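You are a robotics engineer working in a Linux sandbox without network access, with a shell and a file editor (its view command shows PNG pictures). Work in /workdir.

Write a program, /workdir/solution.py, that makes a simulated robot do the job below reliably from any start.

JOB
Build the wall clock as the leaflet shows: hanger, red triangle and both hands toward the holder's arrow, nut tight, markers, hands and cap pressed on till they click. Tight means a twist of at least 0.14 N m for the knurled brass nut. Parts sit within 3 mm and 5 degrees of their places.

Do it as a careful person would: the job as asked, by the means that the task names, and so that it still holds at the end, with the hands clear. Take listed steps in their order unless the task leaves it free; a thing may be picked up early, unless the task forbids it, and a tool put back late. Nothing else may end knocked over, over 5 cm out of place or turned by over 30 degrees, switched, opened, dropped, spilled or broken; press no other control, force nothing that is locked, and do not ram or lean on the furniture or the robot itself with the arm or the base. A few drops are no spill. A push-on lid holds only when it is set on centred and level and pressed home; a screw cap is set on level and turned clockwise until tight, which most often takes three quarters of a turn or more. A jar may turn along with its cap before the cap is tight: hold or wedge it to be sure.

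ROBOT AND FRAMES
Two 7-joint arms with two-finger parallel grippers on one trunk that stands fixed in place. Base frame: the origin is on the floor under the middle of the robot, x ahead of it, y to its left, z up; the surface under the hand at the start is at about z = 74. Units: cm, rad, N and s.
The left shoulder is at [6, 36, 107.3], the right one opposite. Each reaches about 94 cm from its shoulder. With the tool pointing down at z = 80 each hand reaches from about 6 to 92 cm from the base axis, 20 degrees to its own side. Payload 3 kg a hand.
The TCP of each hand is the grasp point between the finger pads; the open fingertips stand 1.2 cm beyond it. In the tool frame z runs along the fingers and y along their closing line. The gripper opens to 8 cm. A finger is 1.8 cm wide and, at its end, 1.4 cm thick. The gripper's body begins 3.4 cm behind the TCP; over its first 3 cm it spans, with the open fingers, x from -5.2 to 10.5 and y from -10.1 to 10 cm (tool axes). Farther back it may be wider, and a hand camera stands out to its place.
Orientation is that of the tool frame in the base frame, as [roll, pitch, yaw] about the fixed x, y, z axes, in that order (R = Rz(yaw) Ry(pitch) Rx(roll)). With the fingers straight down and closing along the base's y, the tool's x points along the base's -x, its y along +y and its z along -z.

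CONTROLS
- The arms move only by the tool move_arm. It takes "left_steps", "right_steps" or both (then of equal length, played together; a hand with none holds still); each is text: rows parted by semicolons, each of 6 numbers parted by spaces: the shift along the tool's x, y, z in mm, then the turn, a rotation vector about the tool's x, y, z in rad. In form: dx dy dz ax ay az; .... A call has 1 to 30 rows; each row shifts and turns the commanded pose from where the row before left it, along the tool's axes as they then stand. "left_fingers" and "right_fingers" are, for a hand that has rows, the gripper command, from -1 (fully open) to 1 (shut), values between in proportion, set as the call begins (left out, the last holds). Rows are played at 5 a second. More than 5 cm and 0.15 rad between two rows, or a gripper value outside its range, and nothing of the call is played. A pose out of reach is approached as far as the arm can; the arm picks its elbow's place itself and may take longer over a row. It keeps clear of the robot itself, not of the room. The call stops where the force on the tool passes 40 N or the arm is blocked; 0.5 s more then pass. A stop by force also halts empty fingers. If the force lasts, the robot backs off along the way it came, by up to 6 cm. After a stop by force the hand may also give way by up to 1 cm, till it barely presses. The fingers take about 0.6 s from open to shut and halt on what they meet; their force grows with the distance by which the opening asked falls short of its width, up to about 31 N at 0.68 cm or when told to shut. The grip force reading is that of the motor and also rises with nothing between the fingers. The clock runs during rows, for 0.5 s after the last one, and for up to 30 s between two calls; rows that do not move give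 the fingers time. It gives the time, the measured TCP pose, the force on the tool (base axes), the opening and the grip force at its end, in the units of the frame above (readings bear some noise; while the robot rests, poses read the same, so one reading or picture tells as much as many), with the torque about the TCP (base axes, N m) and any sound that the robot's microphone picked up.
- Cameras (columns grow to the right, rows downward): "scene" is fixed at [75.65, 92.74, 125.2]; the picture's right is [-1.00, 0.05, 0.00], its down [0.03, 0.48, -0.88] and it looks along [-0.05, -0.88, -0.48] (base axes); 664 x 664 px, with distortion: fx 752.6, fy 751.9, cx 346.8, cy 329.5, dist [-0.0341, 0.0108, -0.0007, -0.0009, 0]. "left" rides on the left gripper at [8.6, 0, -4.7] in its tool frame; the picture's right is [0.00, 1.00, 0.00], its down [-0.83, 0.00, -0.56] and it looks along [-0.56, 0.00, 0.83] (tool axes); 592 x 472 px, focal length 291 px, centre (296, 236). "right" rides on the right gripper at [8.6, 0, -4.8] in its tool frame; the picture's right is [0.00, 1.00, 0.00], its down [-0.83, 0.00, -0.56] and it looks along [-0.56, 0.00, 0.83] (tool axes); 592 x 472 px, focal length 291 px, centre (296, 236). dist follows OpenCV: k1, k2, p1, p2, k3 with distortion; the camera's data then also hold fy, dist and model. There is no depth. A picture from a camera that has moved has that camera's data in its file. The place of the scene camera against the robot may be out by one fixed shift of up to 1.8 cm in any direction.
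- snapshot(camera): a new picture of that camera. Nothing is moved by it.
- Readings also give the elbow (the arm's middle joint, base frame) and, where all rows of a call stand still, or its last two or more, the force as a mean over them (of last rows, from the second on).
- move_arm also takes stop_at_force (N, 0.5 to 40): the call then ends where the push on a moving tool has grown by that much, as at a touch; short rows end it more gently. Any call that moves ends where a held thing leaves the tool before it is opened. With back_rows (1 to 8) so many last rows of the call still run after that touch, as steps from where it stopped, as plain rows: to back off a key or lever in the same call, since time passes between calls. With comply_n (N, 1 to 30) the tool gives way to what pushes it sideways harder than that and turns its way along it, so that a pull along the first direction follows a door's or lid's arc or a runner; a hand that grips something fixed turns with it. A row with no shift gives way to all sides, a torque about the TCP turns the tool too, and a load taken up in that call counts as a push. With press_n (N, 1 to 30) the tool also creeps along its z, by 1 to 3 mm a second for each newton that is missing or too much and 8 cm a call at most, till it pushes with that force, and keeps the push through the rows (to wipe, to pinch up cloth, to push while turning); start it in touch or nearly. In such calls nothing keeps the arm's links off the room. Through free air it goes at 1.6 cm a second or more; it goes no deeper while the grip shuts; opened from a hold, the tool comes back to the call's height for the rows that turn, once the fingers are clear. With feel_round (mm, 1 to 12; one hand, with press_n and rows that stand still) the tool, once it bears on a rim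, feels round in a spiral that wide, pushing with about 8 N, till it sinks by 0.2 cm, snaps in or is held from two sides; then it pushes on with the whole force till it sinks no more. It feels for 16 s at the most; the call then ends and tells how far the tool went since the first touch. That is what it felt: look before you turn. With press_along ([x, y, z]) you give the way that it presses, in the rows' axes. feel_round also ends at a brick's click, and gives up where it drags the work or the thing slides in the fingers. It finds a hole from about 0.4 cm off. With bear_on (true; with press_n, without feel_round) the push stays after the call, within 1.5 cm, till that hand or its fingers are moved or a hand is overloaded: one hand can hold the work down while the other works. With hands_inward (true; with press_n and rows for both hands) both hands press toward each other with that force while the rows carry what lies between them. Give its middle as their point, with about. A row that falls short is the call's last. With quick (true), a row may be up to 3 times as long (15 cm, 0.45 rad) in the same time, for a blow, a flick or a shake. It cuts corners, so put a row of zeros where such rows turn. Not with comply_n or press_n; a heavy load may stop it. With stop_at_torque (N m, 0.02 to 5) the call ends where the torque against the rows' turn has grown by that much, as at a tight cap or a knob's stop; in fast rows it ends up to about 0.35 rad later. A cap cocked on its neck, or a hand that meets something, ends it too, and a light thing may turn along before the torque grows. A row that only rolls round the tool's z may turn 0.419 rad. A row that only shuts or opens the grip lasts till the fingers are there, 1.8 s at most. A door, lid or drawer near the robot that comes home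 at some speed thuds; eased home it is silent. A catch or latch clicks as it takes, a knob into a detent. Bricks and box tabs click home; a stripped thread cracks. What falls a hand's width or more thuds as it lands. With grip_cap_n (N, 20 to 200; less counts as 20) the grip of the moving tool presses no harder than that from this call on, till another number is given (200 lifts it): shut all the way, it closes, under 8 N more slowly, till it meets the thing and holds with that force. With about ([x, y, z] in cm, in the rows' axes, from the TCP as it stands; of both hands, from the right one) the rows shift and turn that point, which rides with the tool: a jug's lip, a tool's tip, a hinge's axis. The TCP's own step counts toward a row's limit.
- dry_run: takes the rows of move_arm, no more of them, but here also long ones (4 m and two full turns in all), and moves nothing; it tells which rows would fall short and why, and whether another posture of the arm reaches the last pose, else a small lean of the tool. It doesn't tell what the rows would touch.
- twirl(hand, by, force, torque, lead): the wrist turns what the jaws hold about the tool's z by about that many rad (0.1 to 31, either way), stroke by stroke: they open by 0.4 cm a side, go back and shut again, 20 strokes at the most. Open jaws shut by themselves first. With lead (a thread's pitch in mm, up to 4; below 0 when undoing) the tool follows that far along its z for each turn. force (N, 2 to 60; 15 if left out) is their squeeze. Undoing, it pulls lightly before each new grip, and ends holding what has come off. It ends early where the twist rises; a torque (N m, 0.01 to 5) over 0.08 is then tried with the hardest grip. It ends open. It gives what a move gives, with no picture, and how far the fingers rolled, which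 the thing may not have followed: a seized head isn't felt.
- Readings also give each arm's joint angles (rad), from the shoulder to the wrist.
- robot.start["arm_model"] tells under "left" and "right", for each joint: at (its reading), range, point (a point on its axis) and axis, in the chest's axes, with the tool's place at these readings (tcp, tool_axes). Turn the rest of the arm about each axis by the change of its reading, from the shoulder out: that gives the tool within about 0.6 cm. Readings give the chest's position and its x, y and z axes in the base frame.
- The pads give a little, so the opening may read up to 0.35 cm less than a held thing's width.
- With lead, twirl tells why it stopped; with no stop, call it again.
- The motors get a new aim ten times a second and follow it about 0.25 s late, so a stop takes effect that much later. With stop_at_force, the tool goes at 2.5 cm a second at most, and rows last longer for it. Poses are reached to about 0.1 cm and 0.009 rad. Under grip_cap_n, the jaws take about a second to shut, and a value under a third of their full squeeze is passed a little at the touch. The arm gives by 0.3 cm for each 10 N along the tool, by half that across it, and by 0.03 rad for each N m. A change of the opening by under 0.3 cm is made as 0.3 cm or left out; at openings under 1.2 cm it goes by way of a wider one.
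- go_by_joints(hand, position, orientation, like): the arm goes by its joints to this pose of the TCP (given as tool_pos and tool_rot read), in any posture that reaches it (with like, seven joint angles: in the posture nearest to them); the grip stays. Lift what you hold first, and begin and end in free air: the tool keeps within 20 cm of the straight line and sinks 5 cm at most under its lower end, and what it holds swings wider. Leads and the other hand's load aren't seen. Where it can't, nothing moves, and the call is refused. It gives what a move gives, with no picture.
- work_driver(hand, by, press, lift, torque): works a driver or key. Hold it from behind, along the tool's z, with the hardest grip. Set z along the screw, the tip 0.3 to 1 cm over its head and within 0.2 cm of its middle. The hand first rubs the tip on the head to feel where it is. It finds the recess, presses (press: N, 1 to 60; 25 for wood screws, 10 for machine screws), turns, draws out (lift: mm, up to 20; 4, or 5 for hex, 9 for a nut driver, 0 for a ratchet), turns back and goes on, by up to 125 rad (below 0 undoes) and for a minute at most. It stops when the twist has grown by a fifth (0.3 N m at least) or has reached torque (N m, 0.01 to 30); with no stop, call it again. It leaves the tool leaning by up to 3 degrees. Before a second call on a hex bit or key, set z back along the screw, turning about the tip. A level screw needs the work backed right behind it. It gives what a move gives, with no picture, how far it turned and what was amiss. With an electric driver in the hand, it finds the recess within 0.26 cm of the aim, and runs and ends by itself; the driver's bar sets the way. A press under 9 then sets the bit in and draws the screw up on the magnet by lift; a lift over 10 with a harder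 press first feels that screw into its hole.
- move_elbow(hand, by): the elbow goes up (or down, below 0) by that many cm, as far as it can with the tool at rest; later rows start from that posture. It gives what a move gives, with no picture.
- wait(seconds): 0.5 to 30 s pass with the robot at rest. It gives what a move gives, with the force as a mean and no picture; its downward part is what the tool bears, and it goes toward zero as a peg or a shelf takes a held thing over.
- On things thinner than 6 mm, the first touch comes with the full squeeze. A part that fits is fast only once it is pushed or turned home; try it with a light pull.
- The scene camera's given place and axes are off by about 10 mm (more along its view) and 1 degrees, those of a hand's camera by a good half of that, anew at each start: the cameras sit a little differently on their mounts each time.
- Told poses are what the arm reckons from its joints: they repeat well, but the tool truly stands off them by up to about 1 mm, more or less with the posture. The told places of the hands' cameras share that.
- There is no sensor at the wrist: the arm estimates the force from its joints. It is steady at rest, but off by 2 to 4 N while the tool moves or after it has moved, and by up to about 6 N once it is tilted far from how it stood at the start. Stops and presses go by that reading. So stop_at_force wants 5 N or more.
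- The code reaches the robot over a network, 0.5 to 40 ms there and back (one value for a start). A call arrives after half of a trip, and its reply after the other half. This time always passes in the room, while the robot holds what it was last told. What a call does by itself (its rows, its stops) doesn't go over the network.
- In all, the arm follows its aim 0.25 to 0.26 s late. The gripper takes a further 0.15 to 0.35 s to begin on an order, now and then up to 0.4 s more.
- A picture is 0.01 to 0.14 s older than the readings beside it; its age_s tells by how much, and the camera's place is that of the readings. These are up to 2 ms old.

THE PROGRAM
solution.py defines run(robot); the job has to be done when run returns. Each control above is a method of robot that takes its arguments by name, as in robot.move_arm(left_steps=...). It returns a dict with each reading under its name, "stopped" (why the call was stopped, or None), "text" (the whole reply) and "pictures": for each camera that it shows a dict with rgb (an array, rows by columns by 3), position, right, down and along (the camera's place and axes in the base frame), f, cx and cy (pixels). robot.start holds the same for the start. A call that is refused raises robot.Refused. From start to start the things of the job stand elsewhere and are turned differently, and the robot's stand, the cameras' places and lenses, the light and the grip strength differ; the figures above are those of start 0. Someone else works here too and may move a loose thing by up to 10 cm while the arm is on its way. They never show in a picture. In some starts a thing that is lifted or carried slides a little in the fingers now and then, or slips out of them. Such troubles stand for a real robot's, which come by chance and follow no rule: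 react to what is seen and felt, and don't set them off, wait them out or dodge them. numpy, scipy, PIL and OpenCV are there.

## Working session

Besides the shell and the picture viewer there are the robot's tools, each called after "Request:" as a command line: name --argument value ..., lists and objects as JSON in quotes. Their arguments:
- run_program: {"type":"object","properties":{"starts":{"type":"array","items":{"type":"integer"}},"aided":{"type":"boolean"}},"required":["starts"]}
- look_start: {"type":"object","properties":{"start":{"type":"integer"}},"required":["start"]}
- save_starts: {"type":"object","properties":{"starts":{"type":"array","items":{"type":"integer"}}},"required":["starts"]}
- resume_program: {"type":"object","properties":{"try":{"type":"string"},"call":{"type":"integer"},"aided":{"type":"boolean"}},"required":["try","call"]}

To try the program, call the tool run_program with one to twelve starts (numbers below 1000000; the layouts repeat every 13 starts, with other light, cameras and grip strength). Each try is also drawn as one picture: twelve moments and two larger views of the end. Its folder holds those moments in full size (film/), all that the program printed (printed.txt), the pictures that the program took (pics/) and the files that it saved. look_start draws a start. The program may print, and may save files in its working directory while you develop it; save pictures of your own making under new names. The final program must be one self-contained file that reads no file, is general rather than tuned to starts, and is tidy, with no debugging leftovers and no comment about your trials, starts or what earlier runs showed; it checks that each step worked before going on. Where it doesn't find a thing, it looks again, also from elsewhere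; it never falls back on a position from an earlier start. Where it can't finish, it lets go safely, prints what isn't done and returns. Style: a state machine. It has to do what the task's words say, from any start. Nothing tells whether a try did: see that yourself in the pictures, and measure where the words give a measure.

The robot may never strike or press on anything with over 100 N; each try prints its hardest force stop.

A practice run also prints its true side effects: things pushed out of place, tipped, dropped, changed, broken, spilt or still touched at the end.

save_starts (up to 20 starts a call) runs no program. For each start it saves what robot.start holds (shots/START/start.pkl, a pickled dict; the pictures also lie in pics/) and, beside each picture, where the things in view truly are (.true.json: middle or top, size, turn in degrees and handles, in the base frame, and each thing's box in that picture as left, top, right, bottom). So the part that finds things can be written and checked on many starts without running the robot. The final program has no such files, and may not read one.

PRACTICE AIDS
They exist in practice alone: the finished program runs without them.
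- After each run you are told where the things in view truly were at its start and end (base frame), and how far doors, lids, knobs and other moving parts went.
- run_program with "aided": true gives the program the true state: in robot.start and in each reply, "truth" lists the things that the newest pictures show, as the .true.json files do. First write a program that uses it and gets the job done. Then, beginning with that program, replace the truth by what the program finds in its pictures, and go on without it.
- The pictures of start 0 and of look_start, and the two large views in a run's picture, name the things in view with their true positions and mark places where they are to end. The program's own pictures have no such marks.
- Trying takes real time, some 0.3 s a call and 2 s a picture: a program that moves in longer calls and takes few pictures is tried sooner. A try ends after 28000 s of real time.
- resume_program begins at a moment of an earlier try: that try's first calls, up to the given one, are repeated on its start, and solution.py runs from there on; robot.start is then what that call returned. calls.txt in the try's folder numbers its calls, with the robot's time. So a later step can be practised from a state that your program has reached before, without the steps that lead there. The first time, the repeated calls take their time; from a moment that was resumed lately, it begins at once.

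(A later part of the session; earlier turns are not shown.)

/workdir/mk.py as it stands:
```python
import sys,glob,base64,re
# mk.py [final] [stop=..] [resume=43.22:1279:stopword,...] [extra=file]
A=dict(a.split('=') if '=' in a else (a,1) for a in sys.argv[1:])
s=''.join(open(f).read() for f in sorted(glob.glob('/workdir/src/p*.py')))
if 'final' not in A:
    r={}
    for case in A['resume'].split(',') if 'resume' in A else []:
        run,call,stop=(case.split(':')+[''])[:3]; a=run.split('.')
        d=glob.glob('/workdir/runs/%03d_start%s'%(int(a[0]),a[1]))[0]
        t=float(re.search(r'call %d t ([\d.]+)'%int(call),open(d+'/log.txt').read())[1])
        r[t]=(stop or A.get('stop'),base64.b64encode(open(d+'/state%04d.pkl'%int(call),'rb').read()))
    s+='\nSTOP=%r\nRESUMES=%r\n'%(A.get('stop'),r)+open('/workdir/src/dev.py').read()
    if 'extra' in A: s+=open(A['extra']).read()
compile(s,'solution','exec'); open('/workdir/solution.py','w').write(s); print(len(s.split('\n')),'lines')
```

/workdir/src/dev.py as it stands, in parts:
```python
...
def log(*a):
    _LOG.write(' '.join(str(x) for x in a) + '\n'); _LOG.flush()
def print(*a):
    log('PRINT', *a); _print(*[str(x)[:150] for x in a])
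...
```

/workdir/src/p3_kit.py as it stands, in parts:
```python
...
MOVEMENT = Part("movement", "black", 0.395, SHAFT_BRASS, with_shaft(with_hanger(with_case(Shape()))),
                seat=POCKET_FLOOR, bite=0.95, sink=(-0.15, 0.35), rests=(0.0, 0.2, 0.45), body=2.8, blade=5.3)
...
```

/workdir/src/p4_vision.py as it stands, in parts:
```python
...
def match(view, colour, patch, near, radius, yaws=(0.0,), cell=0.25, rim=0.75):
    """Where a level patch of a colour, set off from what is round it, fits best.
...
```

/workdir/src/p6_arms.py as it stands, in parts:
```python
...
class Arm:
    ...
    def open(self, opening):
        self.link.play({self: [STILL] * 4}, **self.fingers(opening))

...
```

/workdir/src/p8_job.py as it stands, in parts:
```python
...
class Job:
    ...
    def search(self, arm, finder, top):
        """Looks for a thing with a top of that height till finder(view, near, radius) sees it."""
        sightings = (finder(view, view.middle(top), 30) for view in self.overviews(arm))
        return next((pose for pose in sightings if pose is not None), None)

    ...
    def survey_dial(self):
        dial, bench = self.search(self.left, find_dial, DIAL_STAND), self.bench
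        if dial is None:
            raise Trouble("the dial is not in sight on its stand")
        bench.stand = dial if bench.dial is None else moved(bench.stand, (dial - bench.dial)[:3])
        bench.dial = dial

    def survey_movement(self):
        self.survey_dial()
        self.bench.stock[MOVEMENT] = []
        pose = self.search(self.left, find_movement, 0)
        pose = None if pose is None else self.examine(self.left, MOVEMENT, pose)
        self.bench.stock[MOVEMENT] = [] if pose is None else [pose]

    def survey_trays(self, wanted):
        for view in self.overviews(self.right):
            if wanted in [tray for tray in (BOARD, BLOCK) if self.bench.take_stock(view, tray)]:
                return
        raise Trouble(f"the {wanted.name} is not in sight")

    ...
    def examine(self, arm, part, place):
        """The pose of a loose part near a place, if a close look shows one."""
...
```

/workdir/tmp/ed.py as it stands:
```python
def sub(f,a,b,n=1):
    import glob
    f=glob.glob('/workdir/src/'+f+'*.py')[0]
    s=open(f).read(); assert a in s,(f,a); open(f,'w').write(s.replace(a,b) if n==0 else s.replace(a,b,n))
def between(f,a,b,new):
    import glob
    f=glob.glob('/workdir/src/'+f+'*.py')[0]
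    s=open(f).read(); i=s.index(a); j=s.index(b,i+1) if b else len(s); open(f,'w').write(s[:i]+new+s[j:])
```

```bash
cd /workdir && grep -n "cap\b" runs/070_start62/log.txt | head -3 >/dev/null; grep "#832" runs/070_start62/log.txt | cut -c150-; n=$(grep -n "STATE pick_part movement" runs/070_start59/log.txt | head -1 | cut -d: -f1); sed -n "$n,$((n+175))p" runs/070_start59/log.txt | grep -v "SCAN\|LOOK\|err\|dry_run" | cut -c1-135 | head -110
```

```text
 again, or is held from two sides; the commanded pose is now the measured one HEARD snap [-0.25, -0.08, -0.45]
STATE pick_part movement call 64 t 114.7
   #65 l 14 [85.44 38.82  9.44] F [-1.7  0.4 -0.4] tz 0.06 op 2.14 0.0 left=0.48
   FIT pick_part [27] [85.46 38.85 -0.    0.    0.   87.35] d [-0.    0.03 -0.    0.    0.   -0.56] 0.92 T movement [85.5, 40.0, 77.4] 
   #67 l 4 [85.57 38.88  6.45] F [-1.5 -0.7 -1.7] tz 0.16 op 2.14 0.1
   FIT pick_part [27, 28] [85.46 38.87 -0.    0.    0.   87.29] d [-0.    0.02  0.    0.    0.   -0.06] 0.88 T movement [85.5, 40.0, 77
   #69 l 7 [85.41 38.87  4.45] F [-2.5 -0.5 -1.4] tz 0.11 op 2.14 0.1 stop_at_force=12
   #70 l 8 [85.41 38.87  4.47] F [-1.9 -0.5 -0.9] tz 0.1 op 0.66 44.3 grip_cap_n=200 left=1.0
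   #71 l 4 [85.4  38.82  6.38] F [-0.8 -1.3 -2.4] tz 0.08 op 0.66 44.3
STATE carry_part movement call 71 t 129.3
   #73 l 19 [72.87 15.09  8.12] F [-2.2 -0.9 -0.9] tz 0.08 op 0.64 44.1
   MOVED clock movement [74.0, 15.1, 81.0] -90.0 0
   MEAS [29] [72.86 15.05  3.67 -0.25 -0.61  0.18] d [-0.02 -0.03  0.    0.    0.    0.12] 0.68 T movement [74.0, 15.1, 81.0] -90.0 0
   FIT sight [29] [74.18 14.97  0.87  0.    0.   -0.  ] d [-0.01 -0.02  0.    0.    0.    0.  ] 0.87 T movement [74.0, 15.1, 81.0] -90.
   #75 l 4 [72.94 15.03  6.6 ] F [-1.9  0.  -2.3] tz 0.17 op 0.64 44.0
   MOVED clock movement [74.1, 15.0, 79.5] -90.0 0
   MEAS [30] [72.88 14.99  2.15 -0.04 -0.16 -0.5 ] d [-0.02 -0.02  0.    0.    0.   -0.31] 0.75 T movement [74.1, 15.0, 79.5] -90.0 0
   FIT sight [30] [74.15 14.97  0.9   0.    0.   -0.  ] d [-0.03  0.    0.03  0.    0.    0.  ] 0.92 T movement [74.1, 15.0, 79.5] -90.
   #77 l 3 [72.95 15.02  6.5 ] F [-2.8 -0.3 -1.5] tz 0.1 op 0.64 44.4
STATE fit_part movement call 77 t 137.0
   #78 l 12 [73.   15.02  6.11] F [-1.1 -0.2 -1.2] tz 0.08 op 0.64 43.9 stop_at_force=6 STOP stopped in row 7 (left hand): the force on
   #79 l 2 [73.01 15.03  6.51] F [-2.1  0.3 -2.7] tz 0.17 op 0.64 43.6
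   MEAS [31] [72.9  14.95  2.06 -0.56  0.13  0.44] d [-0.03  0.01  0.    0.    0.    0.52] 0.75 T movement [74.1, 15.0, 79.4] -90.0 1
   FIT sight [31] [74.17 14.94  0.9   0.    0.   -0.  ] d [ 0.02 -0.03  0.03  0.    0.    0.  ] 0.90 T movement [74.1, 15.0, 79.4] -90.
   #81 l 3 [72.97 15.01  6.41] F [-1.4 -0.7 -0.7] tz 0.07 op 0.64 44.1
   #82 l 11 [73.08 14.97  6.05] F [-1.9  0.  -0.2] tz 0.14 op 0.64 43.5 stop_at_force=6 STOP stopped in row 8 (left hand): the force on
   #83 l 2 [72.95 15.02  6.43] F [-0.9 -0.7 -1.8] tz -0.07 op 0.64 43.5
   MEAS [32] [72.82 14.99  1.98 -0.28 -0.56  0.34] d [-0.07  0.02  0.    0.    0.    0.36] 0.61 T movement [74.1, 15.0, 79.3] -90.0 3
   FIT sight [32] [74.17 14.99  0.88  0.    0.   -0.  ] d [-0.01  0.04  0.01  0.    0.    0.  ] 0.92 T movement [74.1, 15.0, 79.3] -90.
   #85 l 3 [73.15 15.02  6.29] F [-2.1  1.2 -2.3] tz -0.02 op 0.64 44.1
   #86 l 10 [73.21 15.01  6.21] F [-0.8  0.  -2.7] tz 0.08 op 0.64 43.8 stop_at_force=6 STOP stopped in row 5 (left hand): the force on
   #87 l 2 [73.22 15.02  6.62] F [-2.8 -0.6 -1.6] tz 0.18 op 0.64 43.7
   MEAS [33] [73.06 14.91  2.12 -0.23 -0.2  -0.61] d [ 0.04 -0.06  0.    0.    0.   -0.53] 0.68 T movement [74.3, 15.0, 79.4] -91.0 3
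   FIT sight [33] [74.15 14.97  0.9   0.    0.   -0.  ] d [-0.01 -0.02  0.03  0.    0.    0.  ] 0.92 T movement [74.3, 15.0, 79.4] -91.
   #89 l 3 [72.96 15.17  6.52] F [-0.1 -0.5 -1.9] tz 0.1 op 0.64 44.0
   #90 l 12 [73.01 15.1   6.01] F [-1.6 -0.7 -0.3] tz 0.0 op 0.64 44.3 stop_at_force=6 STOP stopped in row 11 (left hand): the force on
   #91 l 2 [72.98 15.12  6.35] F [-0.9 -0.5 -0.8] tz 0.07 op 0.64 44.1
   MEAS [34] [72.76 15.15  1.85 -0.04  0.18 -0.55] d [-0.03  0.12  0.    0.    0.   -0.38] 0.62 T movement [74.1, 15.1, 79.1] -90.0 4
   FIT sight [34] [74.17 14.96  0.9   0.    0.   -0.  ] d [ 0.02 -0.01  0.03  0.    0.    0.  ] 0.92 T movement [74.1, 15.1, 79.1] -90.
   #93 l 3 [73.01 14.94  6.3 ] F [-2.8 -0.2  0. ] tz 0.03 op 0.64 44.7
   #94 l 10 [73.08 15.    6.22] F [-2.   1.5  1.5] tz 0.06 op 0.64 44.4 stop_at_force=6 STOP stopped in row 4 (left hand): the force on
   #95 l 2 [73.01 14.97  6.59] F [-2.8  0.9 -3.1] tz 0.1 op 0.64 43.8
   MEAS [35] [72.67 14.78  2.1  -2.55  4.63 -1.18] d [-0.16 -0.2   0.01 -2.25  4.94 -1.17] 0.70 T movement [74.2, 14.9, 79.4] -90.0 4
   FIT sight [35] [74.15 14.97  0.88  0.    0.   -0.  ] d [-0.02  0.01  0.01  0.    0.    0.  ] 0.90 T movement [74.2, 14.9, 79.4] -90.
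   #97 l 3 [72.93 14.8   6.53] F [-3.  -0.7 -2.6] tz 0.1 op 0.64 44.1
   #98 l 12 [73.03 14.79  6.18] F [-2.  -1.3 -1. ] tz 0.18 op 0.64 43.9 stop_at_force=6 STOP stopped in row 7 (left hand): the force on
   #99 l 2 [72.97 14.82  6.57] F [-2.2  1.5 -1.1] tz 0.16 op 0.64 44.5
   MEAS [36] [72.9  14.79  2.06 -0.18  0.23  0.41] d [-0.08 -0.03  0.    0.    0.    0.09] 0.82 T movement [74.2, 14.9, 79.4] -89.0 0
   FIT sight [36] [74.17 14.96  0.89  0.    0.   -0.  ] d [ 0.01 -0.    0.02  0.    0.    0.  ] 0.96 T movement [74.2, 14.9, 79.4] -89.
   #101 l 3 [73.11 15.1   6.45] F [-1.2 -0.1 -0.9] tz -0.01 op 0.64 44.4
   #102 l 11 [73.12 15.05  6.18] F [-4.5  0.9 -1.7] tz 0.06 op 0.64 43.8 stop_at_force=6 STOP stopped in row 7 (left hand): the force o
   #103 l 2 [73.1  15.08  6.52] F [-3.8  1.4 -1.3] tz -0.04 op 0.64 43.3
   MEAS [37] [73.05 15.08  2.01  0.32  0.08 -0.27] d [ 0.01 -0.01  0.    0.    0.   -0.23] 0.72 T movement [74.3, 15.1, 79.4] -89.0 0
   FIT sight [37] [74.17 14.98  0.89  0.    0.   -0.  ] d [0.   0.02 0.02 0.   0.   0.  ] 0.96 T movement [74.3, 15.1, 79.4] -89.0 0
   #105 l 3 [73.01 15.1   6.44] F [-1.  -1.  -0.6] tz 0.04 op 0.64 44.2
   #106 l 11 [73.09 15.09  6.2 ] F [-2.4  0.2 -0.6] tz 0.05 op 0.64 44.2 stop_at_force=6 STOP stopped in row 7 (left hand): the force o
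   #107 l 2 [73.02 15.09  6.57] F [-1.8  2.3 -2. ] tz 0.03 op 0.64 43.9
   MEAS [38] [72.95 15.13  2.06  0.32  0.08  0.05] d [-0.02  0.04  0.    0.    0.    0.32] 0.70 T movement [74.2, 15.1, 79.4] -89.0 0
   FIT sight [38] [74.15 14.99  0.89  0.    0.   -0.  ] d [-0.02  0.01  0.02  0.    0.    0.  ] 0.96 T movement [74.2, 15.1, 79.4] -89.
   #109 l 3 [72.82 15.09  6.43] F [-1.4  0.4 -1.8] tz 0.0 op 0.64 43.9
   #110 l 11 [72.85 15.08  6.18] F [-3.3 -0.6 -0.9] tz 0.01 op 0.64 43.5 stop_at_force=6 STOP stopped in row 7 (left hand): the force o
   #111 l 2 [72.85 15.07  6.55] F [-0.1 -1.1 -0.7] tz 0.01 op 0.64 43.5
   MEAS [39] [72.79 15.07  2.04  0.32  0.08 -0.04] d [ 0.01 -0.04  0.    0.    0.   -0.1 ] 0.74 T movement [74.1, 15.1, 79.4] -89.0 0
   FIT sight [39] [74.16 14.98  0.89  0.    0.   -0.  ] d [ 0.   -0.02  0.02  0.    0.    0.  ] 0.96 T movement [74.1, 15.1, 79.4] -89.
   #113 l 3 [72.81 14.96  6.46] F [-1.9 -0.1 -2.5] tz -0.05 op 0.64 44.0
   #114 l 11 [72.79 14.87  6.19] F [-2.2 -1.  -0.2] tz -0.05 op 0.64 44.0 stop_at_force=6 STOP stopped in row 4 (left hand): the force 
   #115 l 2 [72.82 14.9   6.55] F [-2.6  0.6 -1.6] tz 0.03 op 0.64 43.7
   MEAS [40] [72.73 14.91  2.04  0.32  0.08 -0.2 ] d [-0.03  0.01  0.    0.    0.   -0.16] 0.75 T movement [74.0, 14.9, 79.4] -89.0 0
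   FIT sight [40] [74.16 14.98  0.89  0.    0.   -0.  ] d [-0.    0.    0.02  0.    0.    0.  ] 0.96 T movement [74.0, 14.9, 79.4] -89.
   #117 l 3 [73.04 14.77  6.45] F [-2.6 -0.3  0.1] tz 0.05 op 0.64 44.1
   #118 l 11 [73.02 14.85  6.13] F [-2.4 -0.4 -0.2] tz 0.08 op 0.64 43.5 stop_at_force=6 STOP stopped in row 7 (left hand): the force o
   #119 l 2 [73.02 14.82  6.52] F [-1.7 -1.1 -1.6] tz 0.05 op 0.64 44.2
   MEAS [41] [72.94 14.82  2.01 -0.08  0.3  -0.12] d [ 0.02  0.03  0.    0.    0.   -0.25] 0.70 T movement [74.2, 14.9, 79.4] -89.0 1
   FIT sight [41] [74.17 14.99  0.89  0.    0.   -0.  ] d [0.01 0.02 0.02 0.   0.   0.  ] 0.96 T movement [74.2, 14.9, 79.4] -89.0 1
   #121 l 3 [73.15 14.89  6.41] F [-4.6  1.4 -1. ] tz -0.04 op 0.64 43.9
   #122 l 11 [73.19 14.9   6.18] F [-2.  -1.4 -0.5] tz 0.12 op 0.64 44.1 stop_at_force=6 STOP stopped in row 7 (left hand): the force o
PRINT movement: the movement does not go on
STATE recover movement call 122 t 186.8
   #123 l 3 [73.13 14.87  7.65] F [-1.9  0.  -2. ] tz 0.12 op 0.64 44.1
STATE carry_part movement call 123 t 187.9
   #125 l 5 [73.   15.    8.25] F [-1.9 -0.9 -1.4] tz 0.02 op 0.64 43.6
   MEAS [42] [72.93 14.98  3.74  0.38  0.11 -0.55] d [-0.01 -0.06  0.    0.    0.    0.13] 0.76 T movement [74.2, 15.0, 81.1] -90.0 0
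   FIT sight [42] [74.17 14.97  0.89  0.    0.   -0.  ] d [ 0.   -0.03  0.02  0.    0.    0.  ] 0.96 T movement [74.2, 15.0, 81.1] -90.
   #127 l 4 [72.98 14.98  6.73] F [-1.7 -0.2 -2.2] tz 0.23 op 0.64 43.7
   MEAS [43] [72.9  14.97  2.22  0.38  0.11 -1.08] d [-0.01  0.01  0.    0.    0.   -0.01] 0.76 T movement [74.2, 15.0, 79.6] -90.0 0
   FIT sight [43] [74.16 14.96  0.89  0.    0.   -0.  ] d [-0.01 -0.01  0.02  0.    0.    0.  ] 0.96 T movement [74.2, 15.0, 79.6] -90.
   #129 l 3 [72.97 14.93  6.43] F [-2.1 -1.1 -1.5] tz 0.23 op 0.64 43.8
STATE fit_part movement call 129 t 192.6
   #130 l 11 [73.01 15.    5.4 ] F [-0.5 -0.4 -1. ] tz 0.11 op 0.64 44.3 stop_at_force=6
   #131 l 4 [73.01 15.    5.4 ] F [-0.5 -0.3 -1.2] tz 0.1 op 1.74 0.0 left=0.58
   #132 l 4 [73.04 15.05  8.68] F [-0.4 -0.7 -0.8] tz 0.07 op 1.74 0.1
STATE check_movement movement call 132 t 198.4
   #133 l 13 [68.62 16.26 13.18] F [-3.4  1.2 -1.6] tz 0.19 op 8.0 0.1 left=-1.0
   MOVED clock movement [74.2, 15.0, 78.3] -90.0 0
   #135 l 14 [75.55 16.77 13.51] F [-2.2  0.8 -1.5] tz 0.02 op 8.0 0.1 left=-1.0
   FIT check_movement [44, 45] [72.96 14.98  0.89  0.06 -0.    0.19] d [ 0.06  0.03 -0.04  0.06 -0.    0.19] 0.88 T movement [74.2, 15.
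STATE find_part red spacer call 136 t 204.9
   #137 l 19 [58.9  65.98 24.09] F [-1.8  1.  -2. ] tz 0.11 op 8.0 0.1
   #138 r 19 [ 61.48 -10.02  35.27] F [ 0.9 -0.3 -0.7] tz -0.07 op 8.0 0.0 right=-1.0
   FIT find_board [46] [ 82.94 -14.98   0.84   0.     0.   -86.43] d [-0.   -0.    0.04  0.    0.    0.57] 1.00 
   FIT find_board [46] [ 67.84 -14.56   1.46   0.     0.    86.84] d [-0.   -0.08  0.06  0.    0.   -0.16] 1.00 
   #140 go_by_joints (None, 'right', array([ 0.3,  1. ,  0.1,  1.1, -0.2,  0.7, -3. ]))
   GRASP right [85.13 -5.82  2.47 18.57 24.06 -0.  ] lean after 0.42 w 2.8 4.1 [0. 0. 2.] cpu 1.7
STATE pick_part red spacer call 141 t 218.1
   #142 r 7 [85.2  -5.88  7.46] F [ 0.8 -0.5 -1.9] tz -0.05 op 4.1 0.1 right=-0.02
   FIT pick_part [47] [ 85.09  -5.8    1.65   0.     0.   -86.43] d [-0.04  0.03  0.01  0.    0.    0.  ] 0.95 T spacer [85.2, -5.8, 75
   #144 r 4 [85.15 -5.83  4.43] F [ 2.4  1.2 -0.9] tz -0.13 op 4.1 0.0
   FIT pick_part [47, 48] [ 85.09  -5.79   1.65   0.     0.   -86.43] d [-0.  0.  0.  0.  0.  0.] 0.95 T spacer [85.2, -5.8, 75.8] -86.
```

```bash
cd /workdir && n=$(grep -n "PRINT white" runs/070_start65/log.txt | head -1 | cut -d: -f1); sed -n "$((n-6)),$((n+330))p" runs/070_start65/log.txt | grep "STATE\|PRINT\|MOVED\|GRASP\|left the" | cut -c1-135 | head -60; n=$(grep -n "PRINT white" runs/070_start63/log.txt | head -1 | cut -d: -f1); echo; sed -n "$((n-6)),$((n+230))p" runs/070_start63/log.txt | grep "STATE\|PRINT\|MOVED\|GRASP\|left the" | cut -c1-135 | head -30
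```

```text
STATE carry_part white marker call 516 t 1071.3
   #518 l 25 [67.67 -4.62  5.31] F [-0.9 -1.   0.9] tz 0.01 op 0.0 26.4 STOP stopped in row 7 (left hand): the held thing left the tool
PRINT white marker: the left arm was stopped: stopped in row 7 (left hand): the held thing left the tool; the commanded pose is now the
STATE recover white marker call 518 t 1073.1
STATE find_part white marker call 519 t 1075.0
   MOVED small white marker [66.4, -6.4, 76.3] 56.0 180
   GRASP right [ 66.53  -6.69   2.92 -59.96 -35.59   0.06] lean after 2.52 w 1.3 2.6 [0. 0. 2.] cpu 1.5
STATE pick_part white marker call 530 t 1098.6
STATE carry_part white marker call 538 t 1112.1
STATE lay_down white marker call 538 t 1112.1
STATE find_part white marker call 543 t 1124.8
   MOVED small white marker [69.1, -42.0, 74.7] 76.0 90
   GRASP right [ 69.86 -42.18   1.46 -15.   -29.84   0.  ] lean after 1.05 w 1.3 2.6 [0. 0. 2.] cpu 1.0
STATE pick_part white marker call 552 t 1141.0
STATE carry_part white marker call 560 t 1154.1
   MOVED small white marker [68.5, 8.4, 81.0] 100.0 1
   MOVED small white marker [68.7, 8.5, 79.7] 100.0 1
STATE fit_part white marker call 567 t 1166.0
STATE check_part white marker call 570 t 1171.7
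   MOVED small white marker [68.7, 8.4, 78.6] 100.0 0
STATE find_part white marker call 571 t 1171.7
   GRASP left [ 67.39 -13.93   3.09 -40.46  20.05  -0.  ] lean after 0.35 w 1.3 2.6 [0. 0. 2.] cpu 1.5
STATE pick_part white marker call 575 t 1180.9
STATE carry_part white marker call 582 t 1193.8
   MOVED small white marker [79.9, 18.5, 81.4] -73.0 0
   MOVED small white marker [79.9, 18.6, 79.8] -73.0 0
STATE fit_part white marker call 588 t 1202.2
STATE check_part white marker call 595 t 1211.2
   MOVED small white marker [79.9, 18.5, 78.6] -73.0 0
STATE find_part white marker call 596 t 1211.2
   GRASP left [ 62.3  -17.4    3.09 -40.46  20.05  -0.  ] lean after 0.35 w 1.3 2.6 [0. 0. 2.] cpu 1.5
STATE pick_part white marker call 597 t 1211.2
STATE carry_part white marker call 604 t 1223.5
   MOVED small white marker [77.2, 21.5, 81.4] -72.0 1
   MOVED small white marker [77.2, 21.5, 79.8] -72.0 0
STATE fit_part white marker call 610 t 1232.7
STATE check_part white marker call 613 t 1238.0
   MOVED small white marker [77.2, 21.5, 78.6] -72.0 0
STATE find_part white marker call 614 t 1238.0
   GRASP left [ 66.63 -18.06   3.09 -40.46  20.05  -0.  ] lean after 0.35 w 1.3 2.6 [0. 0. 2.] cpu 1.6
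STATE pick_part white marker call 615 t 1238.0
STATE carry_part white marker call 622 t 1250.2
   MOVED small white marker [79.6, 10.7, 81.4] -79.0 0
   MOVED small white marker [79.6, 10.7, 80.0] -79.0 1
STATE fit_part white marker call 628 t 1258.0
   MOVED small white marker [79.6, 10.8, 79.4] -79.0 1
STATE check_part white marker call 643 t 1275.1
   MOVED small white marker [79.5, 10.8, 78.6] -79.0 0
STATE find_part white marker call 644 t 1275.1
   GRASP right [ 61.54 -21.39   3.11  19.54  24.06  -0.  ] lean after 0.42 w 1.3 2.6 [0. 0. 2.] cpu 1.5
STATE pick_part white marker call 646 t 1281.5
STATE carry_part white marker call 653 t 1292.4
   #655 r 29 [63.88 -9.11  5.38] F [-0.4 -0.2 -0.1] tz -0.01 op 0.0 26.3 STOP stopped in row 9 (right hand): the held thing left the to
PRINT white marker: the right arm was stopped: stopped in row 9 (right hand): the held thing left the tool; the commanded pose is now t
STATE recover white marker call 655 t 1294.7
STATE find_part white marker call 656 t 1296.6
   MOVED small white marker [62.9, -14.0, 76.3] -95.0 0
   GRASP right [ 62.85 -13.94   3.89  15.    20.05  -0.  ] lean after 0.35 w 1.3 2.6 [0. 0. 2.] cpu 1.4
STATE pick_part white marker call 666 t 1311.3
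STATE carry_part white marker call 673 t 1323.5

STATE carry_part white marker call 542 t 910.9
   #544 l 23 [70.56 -1.16  5.47] F [-1.4  0.6  0.2] tz 0.05 op 0.0 31.3 STOP stopped in row 11 (left hand): the held thing left the too
PRINT white marker: the left arm was stopped: stopped in row 11 (left hand): the held thing left the tool; the commanded pose is now th
STATE recover white marker call 544 t 913.6
STATE find_part white marker call 545 t 915.6
   MOVED small white marker [67.5, 0.1, 74.7] -129.0 90
   GRASP none
STATE drag_part white marker call 555 t 938.9
STATE find_part white marker call 563 t 969.1
   MOVED small white marker [68.1, 0.8, 74.6] -126.0 90
   GRASP right [68.38  1.12  1.26 52.5  -1.65  0.  ] lean after 0.11 w 1.75 3.05 [0. 0. 2.] cpu 1.2
STATE pick_part white marker call 576 t 1005.2
STATE carry_part white marker call 584 t 1021.1
STATE lay_down white marker call 584 t 1021.1
STATE find_part white marker call 589 t 1033.7
   MOVED small white marker [69.0, -38.5, 74.7] 100.0 90
   GRASP right [  68.23  -38.89    1.46 -165.    -29.84    0.  ] lean after 1.05 w 1.3 2.6 [0. 0. 2.] cpu 1.0
STATE pick_part white marker call 596 t 1045.3
STATE carry_part white marker call 604 t 1060.6
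   MOVED small white marker [69.2, 8.4, 80.6] -81.0 1
   MOVED small white marker [68.9, 8.4, 79.0] -81.0 1
STATE fit_part white marker call 611 t 1072.0
   MOVED small white marker [68.8, 8.3, 79.6] -81.0 6
PRINT white marker: the white marker does not go on
STATE recover white marker call 648 t 1109.8
STATE carry_part white marker call 649 t 1111.0
   MOVED small white marker [66.1, 11.3, 81.2] -78.0 6
   MOVED small white marker [66.1, 11.2, 79.7] -78.0 7
STATE fit_part white marker call 655 t 1115.8
```

```bash
cd /workdir && cat > tmp/tl.py <<'E'
import sys,re,glob
for d in sorted(glob.glob('/workdir/runs/'+sys.argv[1]+'*')):
    L=[(m[1],int(m[2]),float(m[3])) for l in open(d+'/log.txt') for m in [re.match(r'STATE (.*) call (\d+) t (\S+)',l)] if m]
    print(d[-12:], [(a[0],a[1],round(b[2]-a[2])) for a,b in zip(L,L[1:]) if b[2]-a[2]>float(sys.argv[2]) and not a[0].startswith('calib')])
E
python tmp/tl.py 070 62
```

```text
/070_start57 [('run_down_nut running the nut down', 210, 98), ('tighten_nut tightening the nut', 271, 99), ('press_markers pressing the white markers', 603, 100)]
/070_start58 [('run_down_nut running the nut down', 187, 102), ('tighten_nut tightening the nut', 227, 117), ('press_markers pressing the white markers', 587, 99)]
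/070_start59 [('run_down_nut running the nut down', 289, 103), ('tighten_nut tightening the nut', 350, 119), ('press_markers pressing the white markers', 691, 99)]
/070_start60 [('run_down_nut running the nut down', 204, 106), ('tighten_nut tightening the nut', 265, 116), ('press_markers pressing the white markers', 623, 101)]
/070_start61 [('run_down_nut running the nut down', 186, 101), ('tighten_nut tightening the nut', 247, 100), ('press_markers pressing the white markers', 581, 100)]
/070_start62 [('find_part movement', 51, 197), ('run_down_nut running the nut down', 255, 104), ('tighten_nut tightening the nut', 295, 123), ('press_markers pressing the white markers', 664, 97)]
/070_start63 [('run_down_nut running the nut down', 238, 105), ('tighten_nut tightening the nut', 279, 109), ('press_markers pressing the white markers', 756, 99)]
/070_start64 [('run_down_nut running the nut down', 219, 106), ('tighten_nut tightening the nut', 280, 117), ('press_markers pressing the white markers', 630, 100)]
/070_start65 [('find_part movement', 51, 298), ('run_down_nut running the nut down', 257, 99), ('tighten_nut tightening the nut', 319, 100), ('press_markers pressing the white markers', 738, 96)]
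/070_start66 [('run_down_nut running the nut down', 199, 97), ('tighten_nut tightening the nut', 239, 116), ('press_markers pressing the white markers', 580, 96)]
/070_start67 [('run_down_nut running the nut down', 222, 98), ('tighten_nut tightening the nut', 262, 105), ('press_markers pressing the white markers', 591, 98)]
/070_start68 [('run_down_nut running the nut down', 207, 100), ('tighten_nut tightening the nut', 268, 100), ('press_markers pressing the white markers', 607, 97)]
```

```bash
cd /workdir && for s in 62 65; do n=$(grep -n "STATE find_part movement call 51" runs/070_start$s/log.txt | head -1 | cut -d: -f1); sed -n "$n,$((n+150))p" runs/070_start$s/log.txt | grep -v "err\|dry_run\|   #\|LOOK" | cut -c1-175 | head -24; echo; done
```

```text
STATE find_part movement call 51 t 93.1
   FIT find_dial [23] [ 66.51  47.38   7.06   0.08  -0.03 -34.63] d [ 0.06 -0.01  0.06  0.08 -0.03  1.37] 0.95 T dial [66.5, 47.3, 80.5] -125.0 0
   FIT find_movement [24] [85.4  34.45 -0.03  0.    0.   -3.98] d [ 0.08  0.01 -0.03  0.    0.   -3.98] 1.00 T movement [85.4, 35.6, 77.4] -4.0 0
   MOVED clock movement [91.0, 28.6, 77.4] 8.0 0
   SCAN measure [37, 38] [91.17 27.43  0.    0.    0.   98.55] 0.76 T movement [91.0, 28.6, 77.4] 8.0 0
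   MEAS [37, 38] [91.18 27.42 -0.02  0.    0.   98.56] d [ 0.07 -0.01 -0.02  0.    0.    2.3 ] 0.91 T movement [91.0, 28.6, 77.4] 8.0 0
   SCAN examine [37, 38] [91.18 27.42 -0.02  0.    0.   98.56] 0.76 T movement [91.0, 28.6, 77.4] 8.0 0
   SCAN measure [37, 38] [91.01 27.33  0.74 -6.52  8.93 96.84] 0.34 T movement [91.0, 28.6, 77.4] 8.0 0
   MEAS [37, 38] [91.17 27.42 -0.02  0.31 -0.01 98.55] d [-0.46 -0.14 -0.77  8.41  8.09 -6.45] 0.88 T movement [91.0, 28.6, 77.4] 8.0 0
   SCAN examine [37, 38] [91.17 27.42 -0.02  0.31 -0.01 98.55] 0.76 T movement [91.0, 28.6, 77.4] 8.0 0
   SCAN measure [37, 38] [ 90.88  27.46   0.82 -11.15   3.38  94.91] 0.36 T movement [91.0, 28.6, 77.4] 8.0 0
   MEAS [37, 38] [91.17 27.42 -0.02  0.28  0.02 98.53] d [ 0.4  -0.08 -0.84 11.74  0.02  8.53] 0.87 T movement [91.0, 28.6, 77.4] 8.0 0
   SCAN examine [37, 38] [91.17 27.42 -0.02  0.28  0.02 98.53] 0.76 T movement [91.0, 28.6, 77.4] 8.0 0
   SCAN measure [37, 38] [90.79 27.6   0.43  1.58  5.65 93.29] 0.37 T movement [91.0, 28.6, 77.4] 8.0 0
   MEAS [37, 38] [91.17 27.42 -0.03  0.31  0.   98.53] d [-0.45 -0.21 -0.52  0.31 11.46 -6.47] 0.88 T movement [91.0, 28.6, 77.4] 8.0 0
   SCAN examine [37, 38] [91.17 27.42 -0.03  0.31  0.   98.53] 0.76 T movement [91.0, 28.6, 77.4] 8.0 0
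   GRASP left [91.18 27.42  4.58  8.56 24.06 -0.  ] lean after 0.42 w 0.79 2.09 [0. 0. 2.] cpu 0.9
STATE pick_part movement call 95 t 290.0
   FIT pick_part [39] [91.16 27.4   0.02  0.    0.   98.67] d [-0.01 -0.01  0.02  0.    0.    0.11] 0.92 T movement [91.0, 28.6, 77.4] 8.0 0
   FIT pick_part [39, 40] [91.17 27.4   0.03  0.    0.   98.71] d [ 0.01 -0.    0.01  0.    0.    0.04] 0.89 T movement [91.0, 28.6, 77.4] 8.0 0
STATE carry_part movement call 102 t 305.0
   MOVED clock movement [74.1, 15.1, 81.0] -91.0 0
   SCAN measure [41] [72.92 14.85  3.67 -0.12 -0.17  4.3 ] 0.51 T movement [74.1, 15.1, 81.0] -91.0 0
   MEAS [41] [72.94 15.19  3.67 -0.12 -0.17 -0.14] d [0.02 0.09 0.   0.   0.   0.14] 0.76 T movement [74.1, 15.1, 81.0] -91.0 0

STATE find_part movement call 51 t 93.7
   FIT find_dial [23] [63.29 42.06  7.06 -0.16  0.42  6.4 ] d [ 0.09  0.    0.06 -0.16  0.42  1.9 ] 0.92 T dial [63.3, 42.1, 80.5] -84.0 0
   FIT find_movement [24] [ 80.02  39.28  -0.33   0.     0.   -21.86] d [ 0.19  0.08 -0.33  0.    0.   -0.86] 1.00 T movement [80.4, 40.3, 77.4] -22.0 0
   MOVED clock movement [88.5, 44.0, 77.4] 5.0 0
   SCAN measure [41, 42] [88.62 42.92  0.    0.    0.   93.97] 0.61 T movement [88.5, 44.0, 77.4] 5.0 0
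   MEAS [41, 42] [88.65 42.88 -0.05  0.    0.   94.94] d [-0.04 -0.04 -0.05  0.    0.   -1.32] 0.86 T movement [88.5, 44.0, 77.4] 5.0 0
   SCAN examine [41, 42] [88.65 42.88 -0.05  0.    0.   94.94] 0.65 T movement [88.5, 44.0, 77.4] 5.0 0
   SCAN measure [41, 42] [ 88.41  42.96   0.83 -11.79   3.37  92.65] 0.33 T movement [88.5, 44.0, 77.4] 5.0 0
   MEAS [41, 42] [88.63 42.88 -0.06 -0.06  0.27 94.78] d [ 0.38 -0.04 -0.88 11.4   0.27  4.78] 0.83 T movement [88.5, 44.0, 77.4] 5.0 0
   SCAN examine [41, 42] [88.63 42.88 -0.06 -0.06  0.27 94.78] 0.63 T movement [88.5, 44.0, 77.4] 5.0 0
   SCAN measure [41, 42] [88.69 43.    0.32  1.27 -2.23 94.67] 0.38 T movement [88.5, 44.0, 77.4] 5.0 0
   MEAS [41, 42] [88.63 42.89 -0.06  0.35  0.24 94.8 ] d [  0.39  -0.1   -0.45   0.35 -11.22   4.8 ] 0.83 T movement [88.5, 44.0, 77.4] 5.0 0
   SCAN examine [41, 42] [88.63 42.89 -0.06  0.35  0.24 94.8 ] 0.65 T movement [88.5, 44.0, 77.4] 5.0 0
   SCAN measure [41, 42] [88.55 42.95  0.57 -7.44  1.3  94.12] 0.33 T movement [88.5, 44.0, 77.4] 5.0 0
   MEAS [41, 42] [88.63 42.88 -0.06  0.04  0.28 94.77] d [ 0.39 -0.03 -0.68  8.14 -7.82  4.77] 0.83 T movement [88.5, 44.0, 77.4] 5.0 0
   SCAN examine [41, 42] [88.63 42.88 -0.06  0.04  0.28 94.77] 0.63 T movement [88.5, 44.0, 77.4] 5.0 0
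   GRASP left [88.65 42.88  4.56 19.94 16.04 -0.  ] lean after 0.28 w 0.79 2.09 [0. 0. 2.] cpu 0.9
STATE pick_part movement call 107 t 391.4
   FIT pick_part [43] [88.64 42.87  0.01  0.    0.   95.09] d [-0.   -0.01  0.01  0.    0.    0.15] 0.94 T movement [88.5, 44.0, 77.4] 5.0 0
   FIT pick_part [43, 44] [88.64 42.88  0.02  0.    0.   95.06] d [ 0.    0.01  0.01  0.    0.   -0.02] 0.90 T movement [88.5, 44.0, 77.4] 5.0 0
STATE carry_part movement call 114 t 406.7
   MOVED clock movement [74.3, 14.9, 81.1] -91.0 0
   SCAN measure [45] [73.15 14.84  3.79 -0.39  0.14 -0.11] 0.63 T movement [74.3, 14.9, 81.1] -91.0 0
   MEAS [45] [73.13 14.86  3.79 -0.39  0.14 -0.25] d [-0.02 -0.05  0.    0.    0.   -0.14] 0.72 T movement [74.3, 14.9, 81.1] -91.0 0
```

```bash
cd /workdir && python - <<'E'
exec(open('tmp/ed.py').read())
between('p8','    def survey_movement(self):','    def survey_trays(','''    def survey_movement(self):
        """Finds the movement from above and looks at it closely; anew, if it is gone by then."""
        self.survey_dial()
        self.bench.stock[MOVEMENT] = stock = []
        for _ in range(2):
            place = None if stock else self.search(self.left, find_movement, 0)
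            pose = None if place is None else self.examine(self.left, MOVEMENT, place)
            stock += [] if pose is None else [pose]

''')
E
python mk.py "resume=70.62:51:spacer,70.65:51:spacer"
```

```text
2450 lines
```

Request:
resume_program --try "070_start65" --call 51 --aided true

```text
start 65: the program ran to its end; ended at 182 s after 43 calls; force stops 0; side effects: none; picture: runs/071_start65/film.png
truly, at the start (base frame, cm): clock movement middle [80.4, 40.3, 77.4], turned -22.0 degrees; red rubber spacer middle [83.4, -7.6, 75.8], turned -92.0 degrees; blue resin dial middle [63.3, 42.1, 80.5], turned -84.0 degrees; steel washer middle [83.3, -13.6, 75.7], turned -92.0 degrees; knurled brass nut middle [83.1, -19.6, 75.2], turned -92.0 degrees; large gold marker middle [64.7, -4.8, 75.6], turned -100.0 degrees; large gold marker middle [63.9, -9.0, 75.6], turned -100.0 degrees; large gold marker middle [69.0, -5.6, 75.6], turned -100.0 degrees; large gold marker middle [68.2, -9.8, 75.6], turned -100.0 degrees; small white marker middle [63.1, -13.1, 75.6], turned -100.0 degrees; small white marker middle [62.4, -17.2, 75.6], turned -100.0 degrees; small white marker middle [61.6, -21.4, 75.6], turned -100.0 degrees; small white marker middle [60.9, -25.5, 75.6], turned -100.0 degrees; small white marker middle [67.5, -13.9, 75.6], turned -100.0 degrees; small white marker middle [66.7, -18.0, 75.6], turned -100.0 degrees; small white marker middle [65.9, -22.2, 75.6], turned -100.0 degrees
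truly, at the end (base frame, cm): clock movement middle [74.3, 15.0, 78.3], turned -90.0 degrees; red rubber spacer middle [83.4, -7.6, 75.8], turned -92.0 degrees; blue resin dial middle [63.3, 42.1, 80.5], turned -84.0 degrees; steel washer middle [83.3, -13.6, 75.7], turned -92.0 degrees; knurled brass nut middle [83.1, -19.6, 75.2], turned -92.0 degrees; large gold marker middle [64.7, -4.8, 75.6], turned -100.0 degrees; large gold marker middle [63.9, -9.0, 75.6], turned -100.0 degrees; large gold marker middle [69.0, -5.6, 75.6], turned -100.0 degrees; large gold marker middle [68.2, -9.8, 75.6], turned -100.0 degrees; small white marker middle [63.1, -13.1, 75.6], turned -100.0 degrees; small white marker middle [62.4, -17.2, 75.6], turned -100.0 degrees; small white marker middle [61.6, -21.4, 75.6], turned -100.0 degrees; small white marker middle [60.9, -25.5, 75.6], turned -100.0 degrees; small white marker middle [67.5, -13.9, 75.6], turned -100.0 degrees; small white marker middle [66.7, -18.0, 75.6], turned -100.0 degrees; small white marker middle [65.9, -22.2, 75.6], turned -100.0 degrees
not done: red spacer, dial, washer, nut, running the nut down, aligning the dial, tightening the nut, gold marker, gold marker, gold marker, gold mark
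```

```bash
cd /workdir && python mk.py final && cp solution.py final_072.py && grep -c "truth\|open(" solution.py; grep -n "open(" solution.py | head
```

```text
2313 lines
6
1063:    def open(self, opening):
1069:            self.open(self.opening + 1.2)
1186:        self.arm.open(self.width + 0.9)
1947:        arm.open(2)
2257:            arm.open(3.2)
2269:                arm.open(3.2)
```

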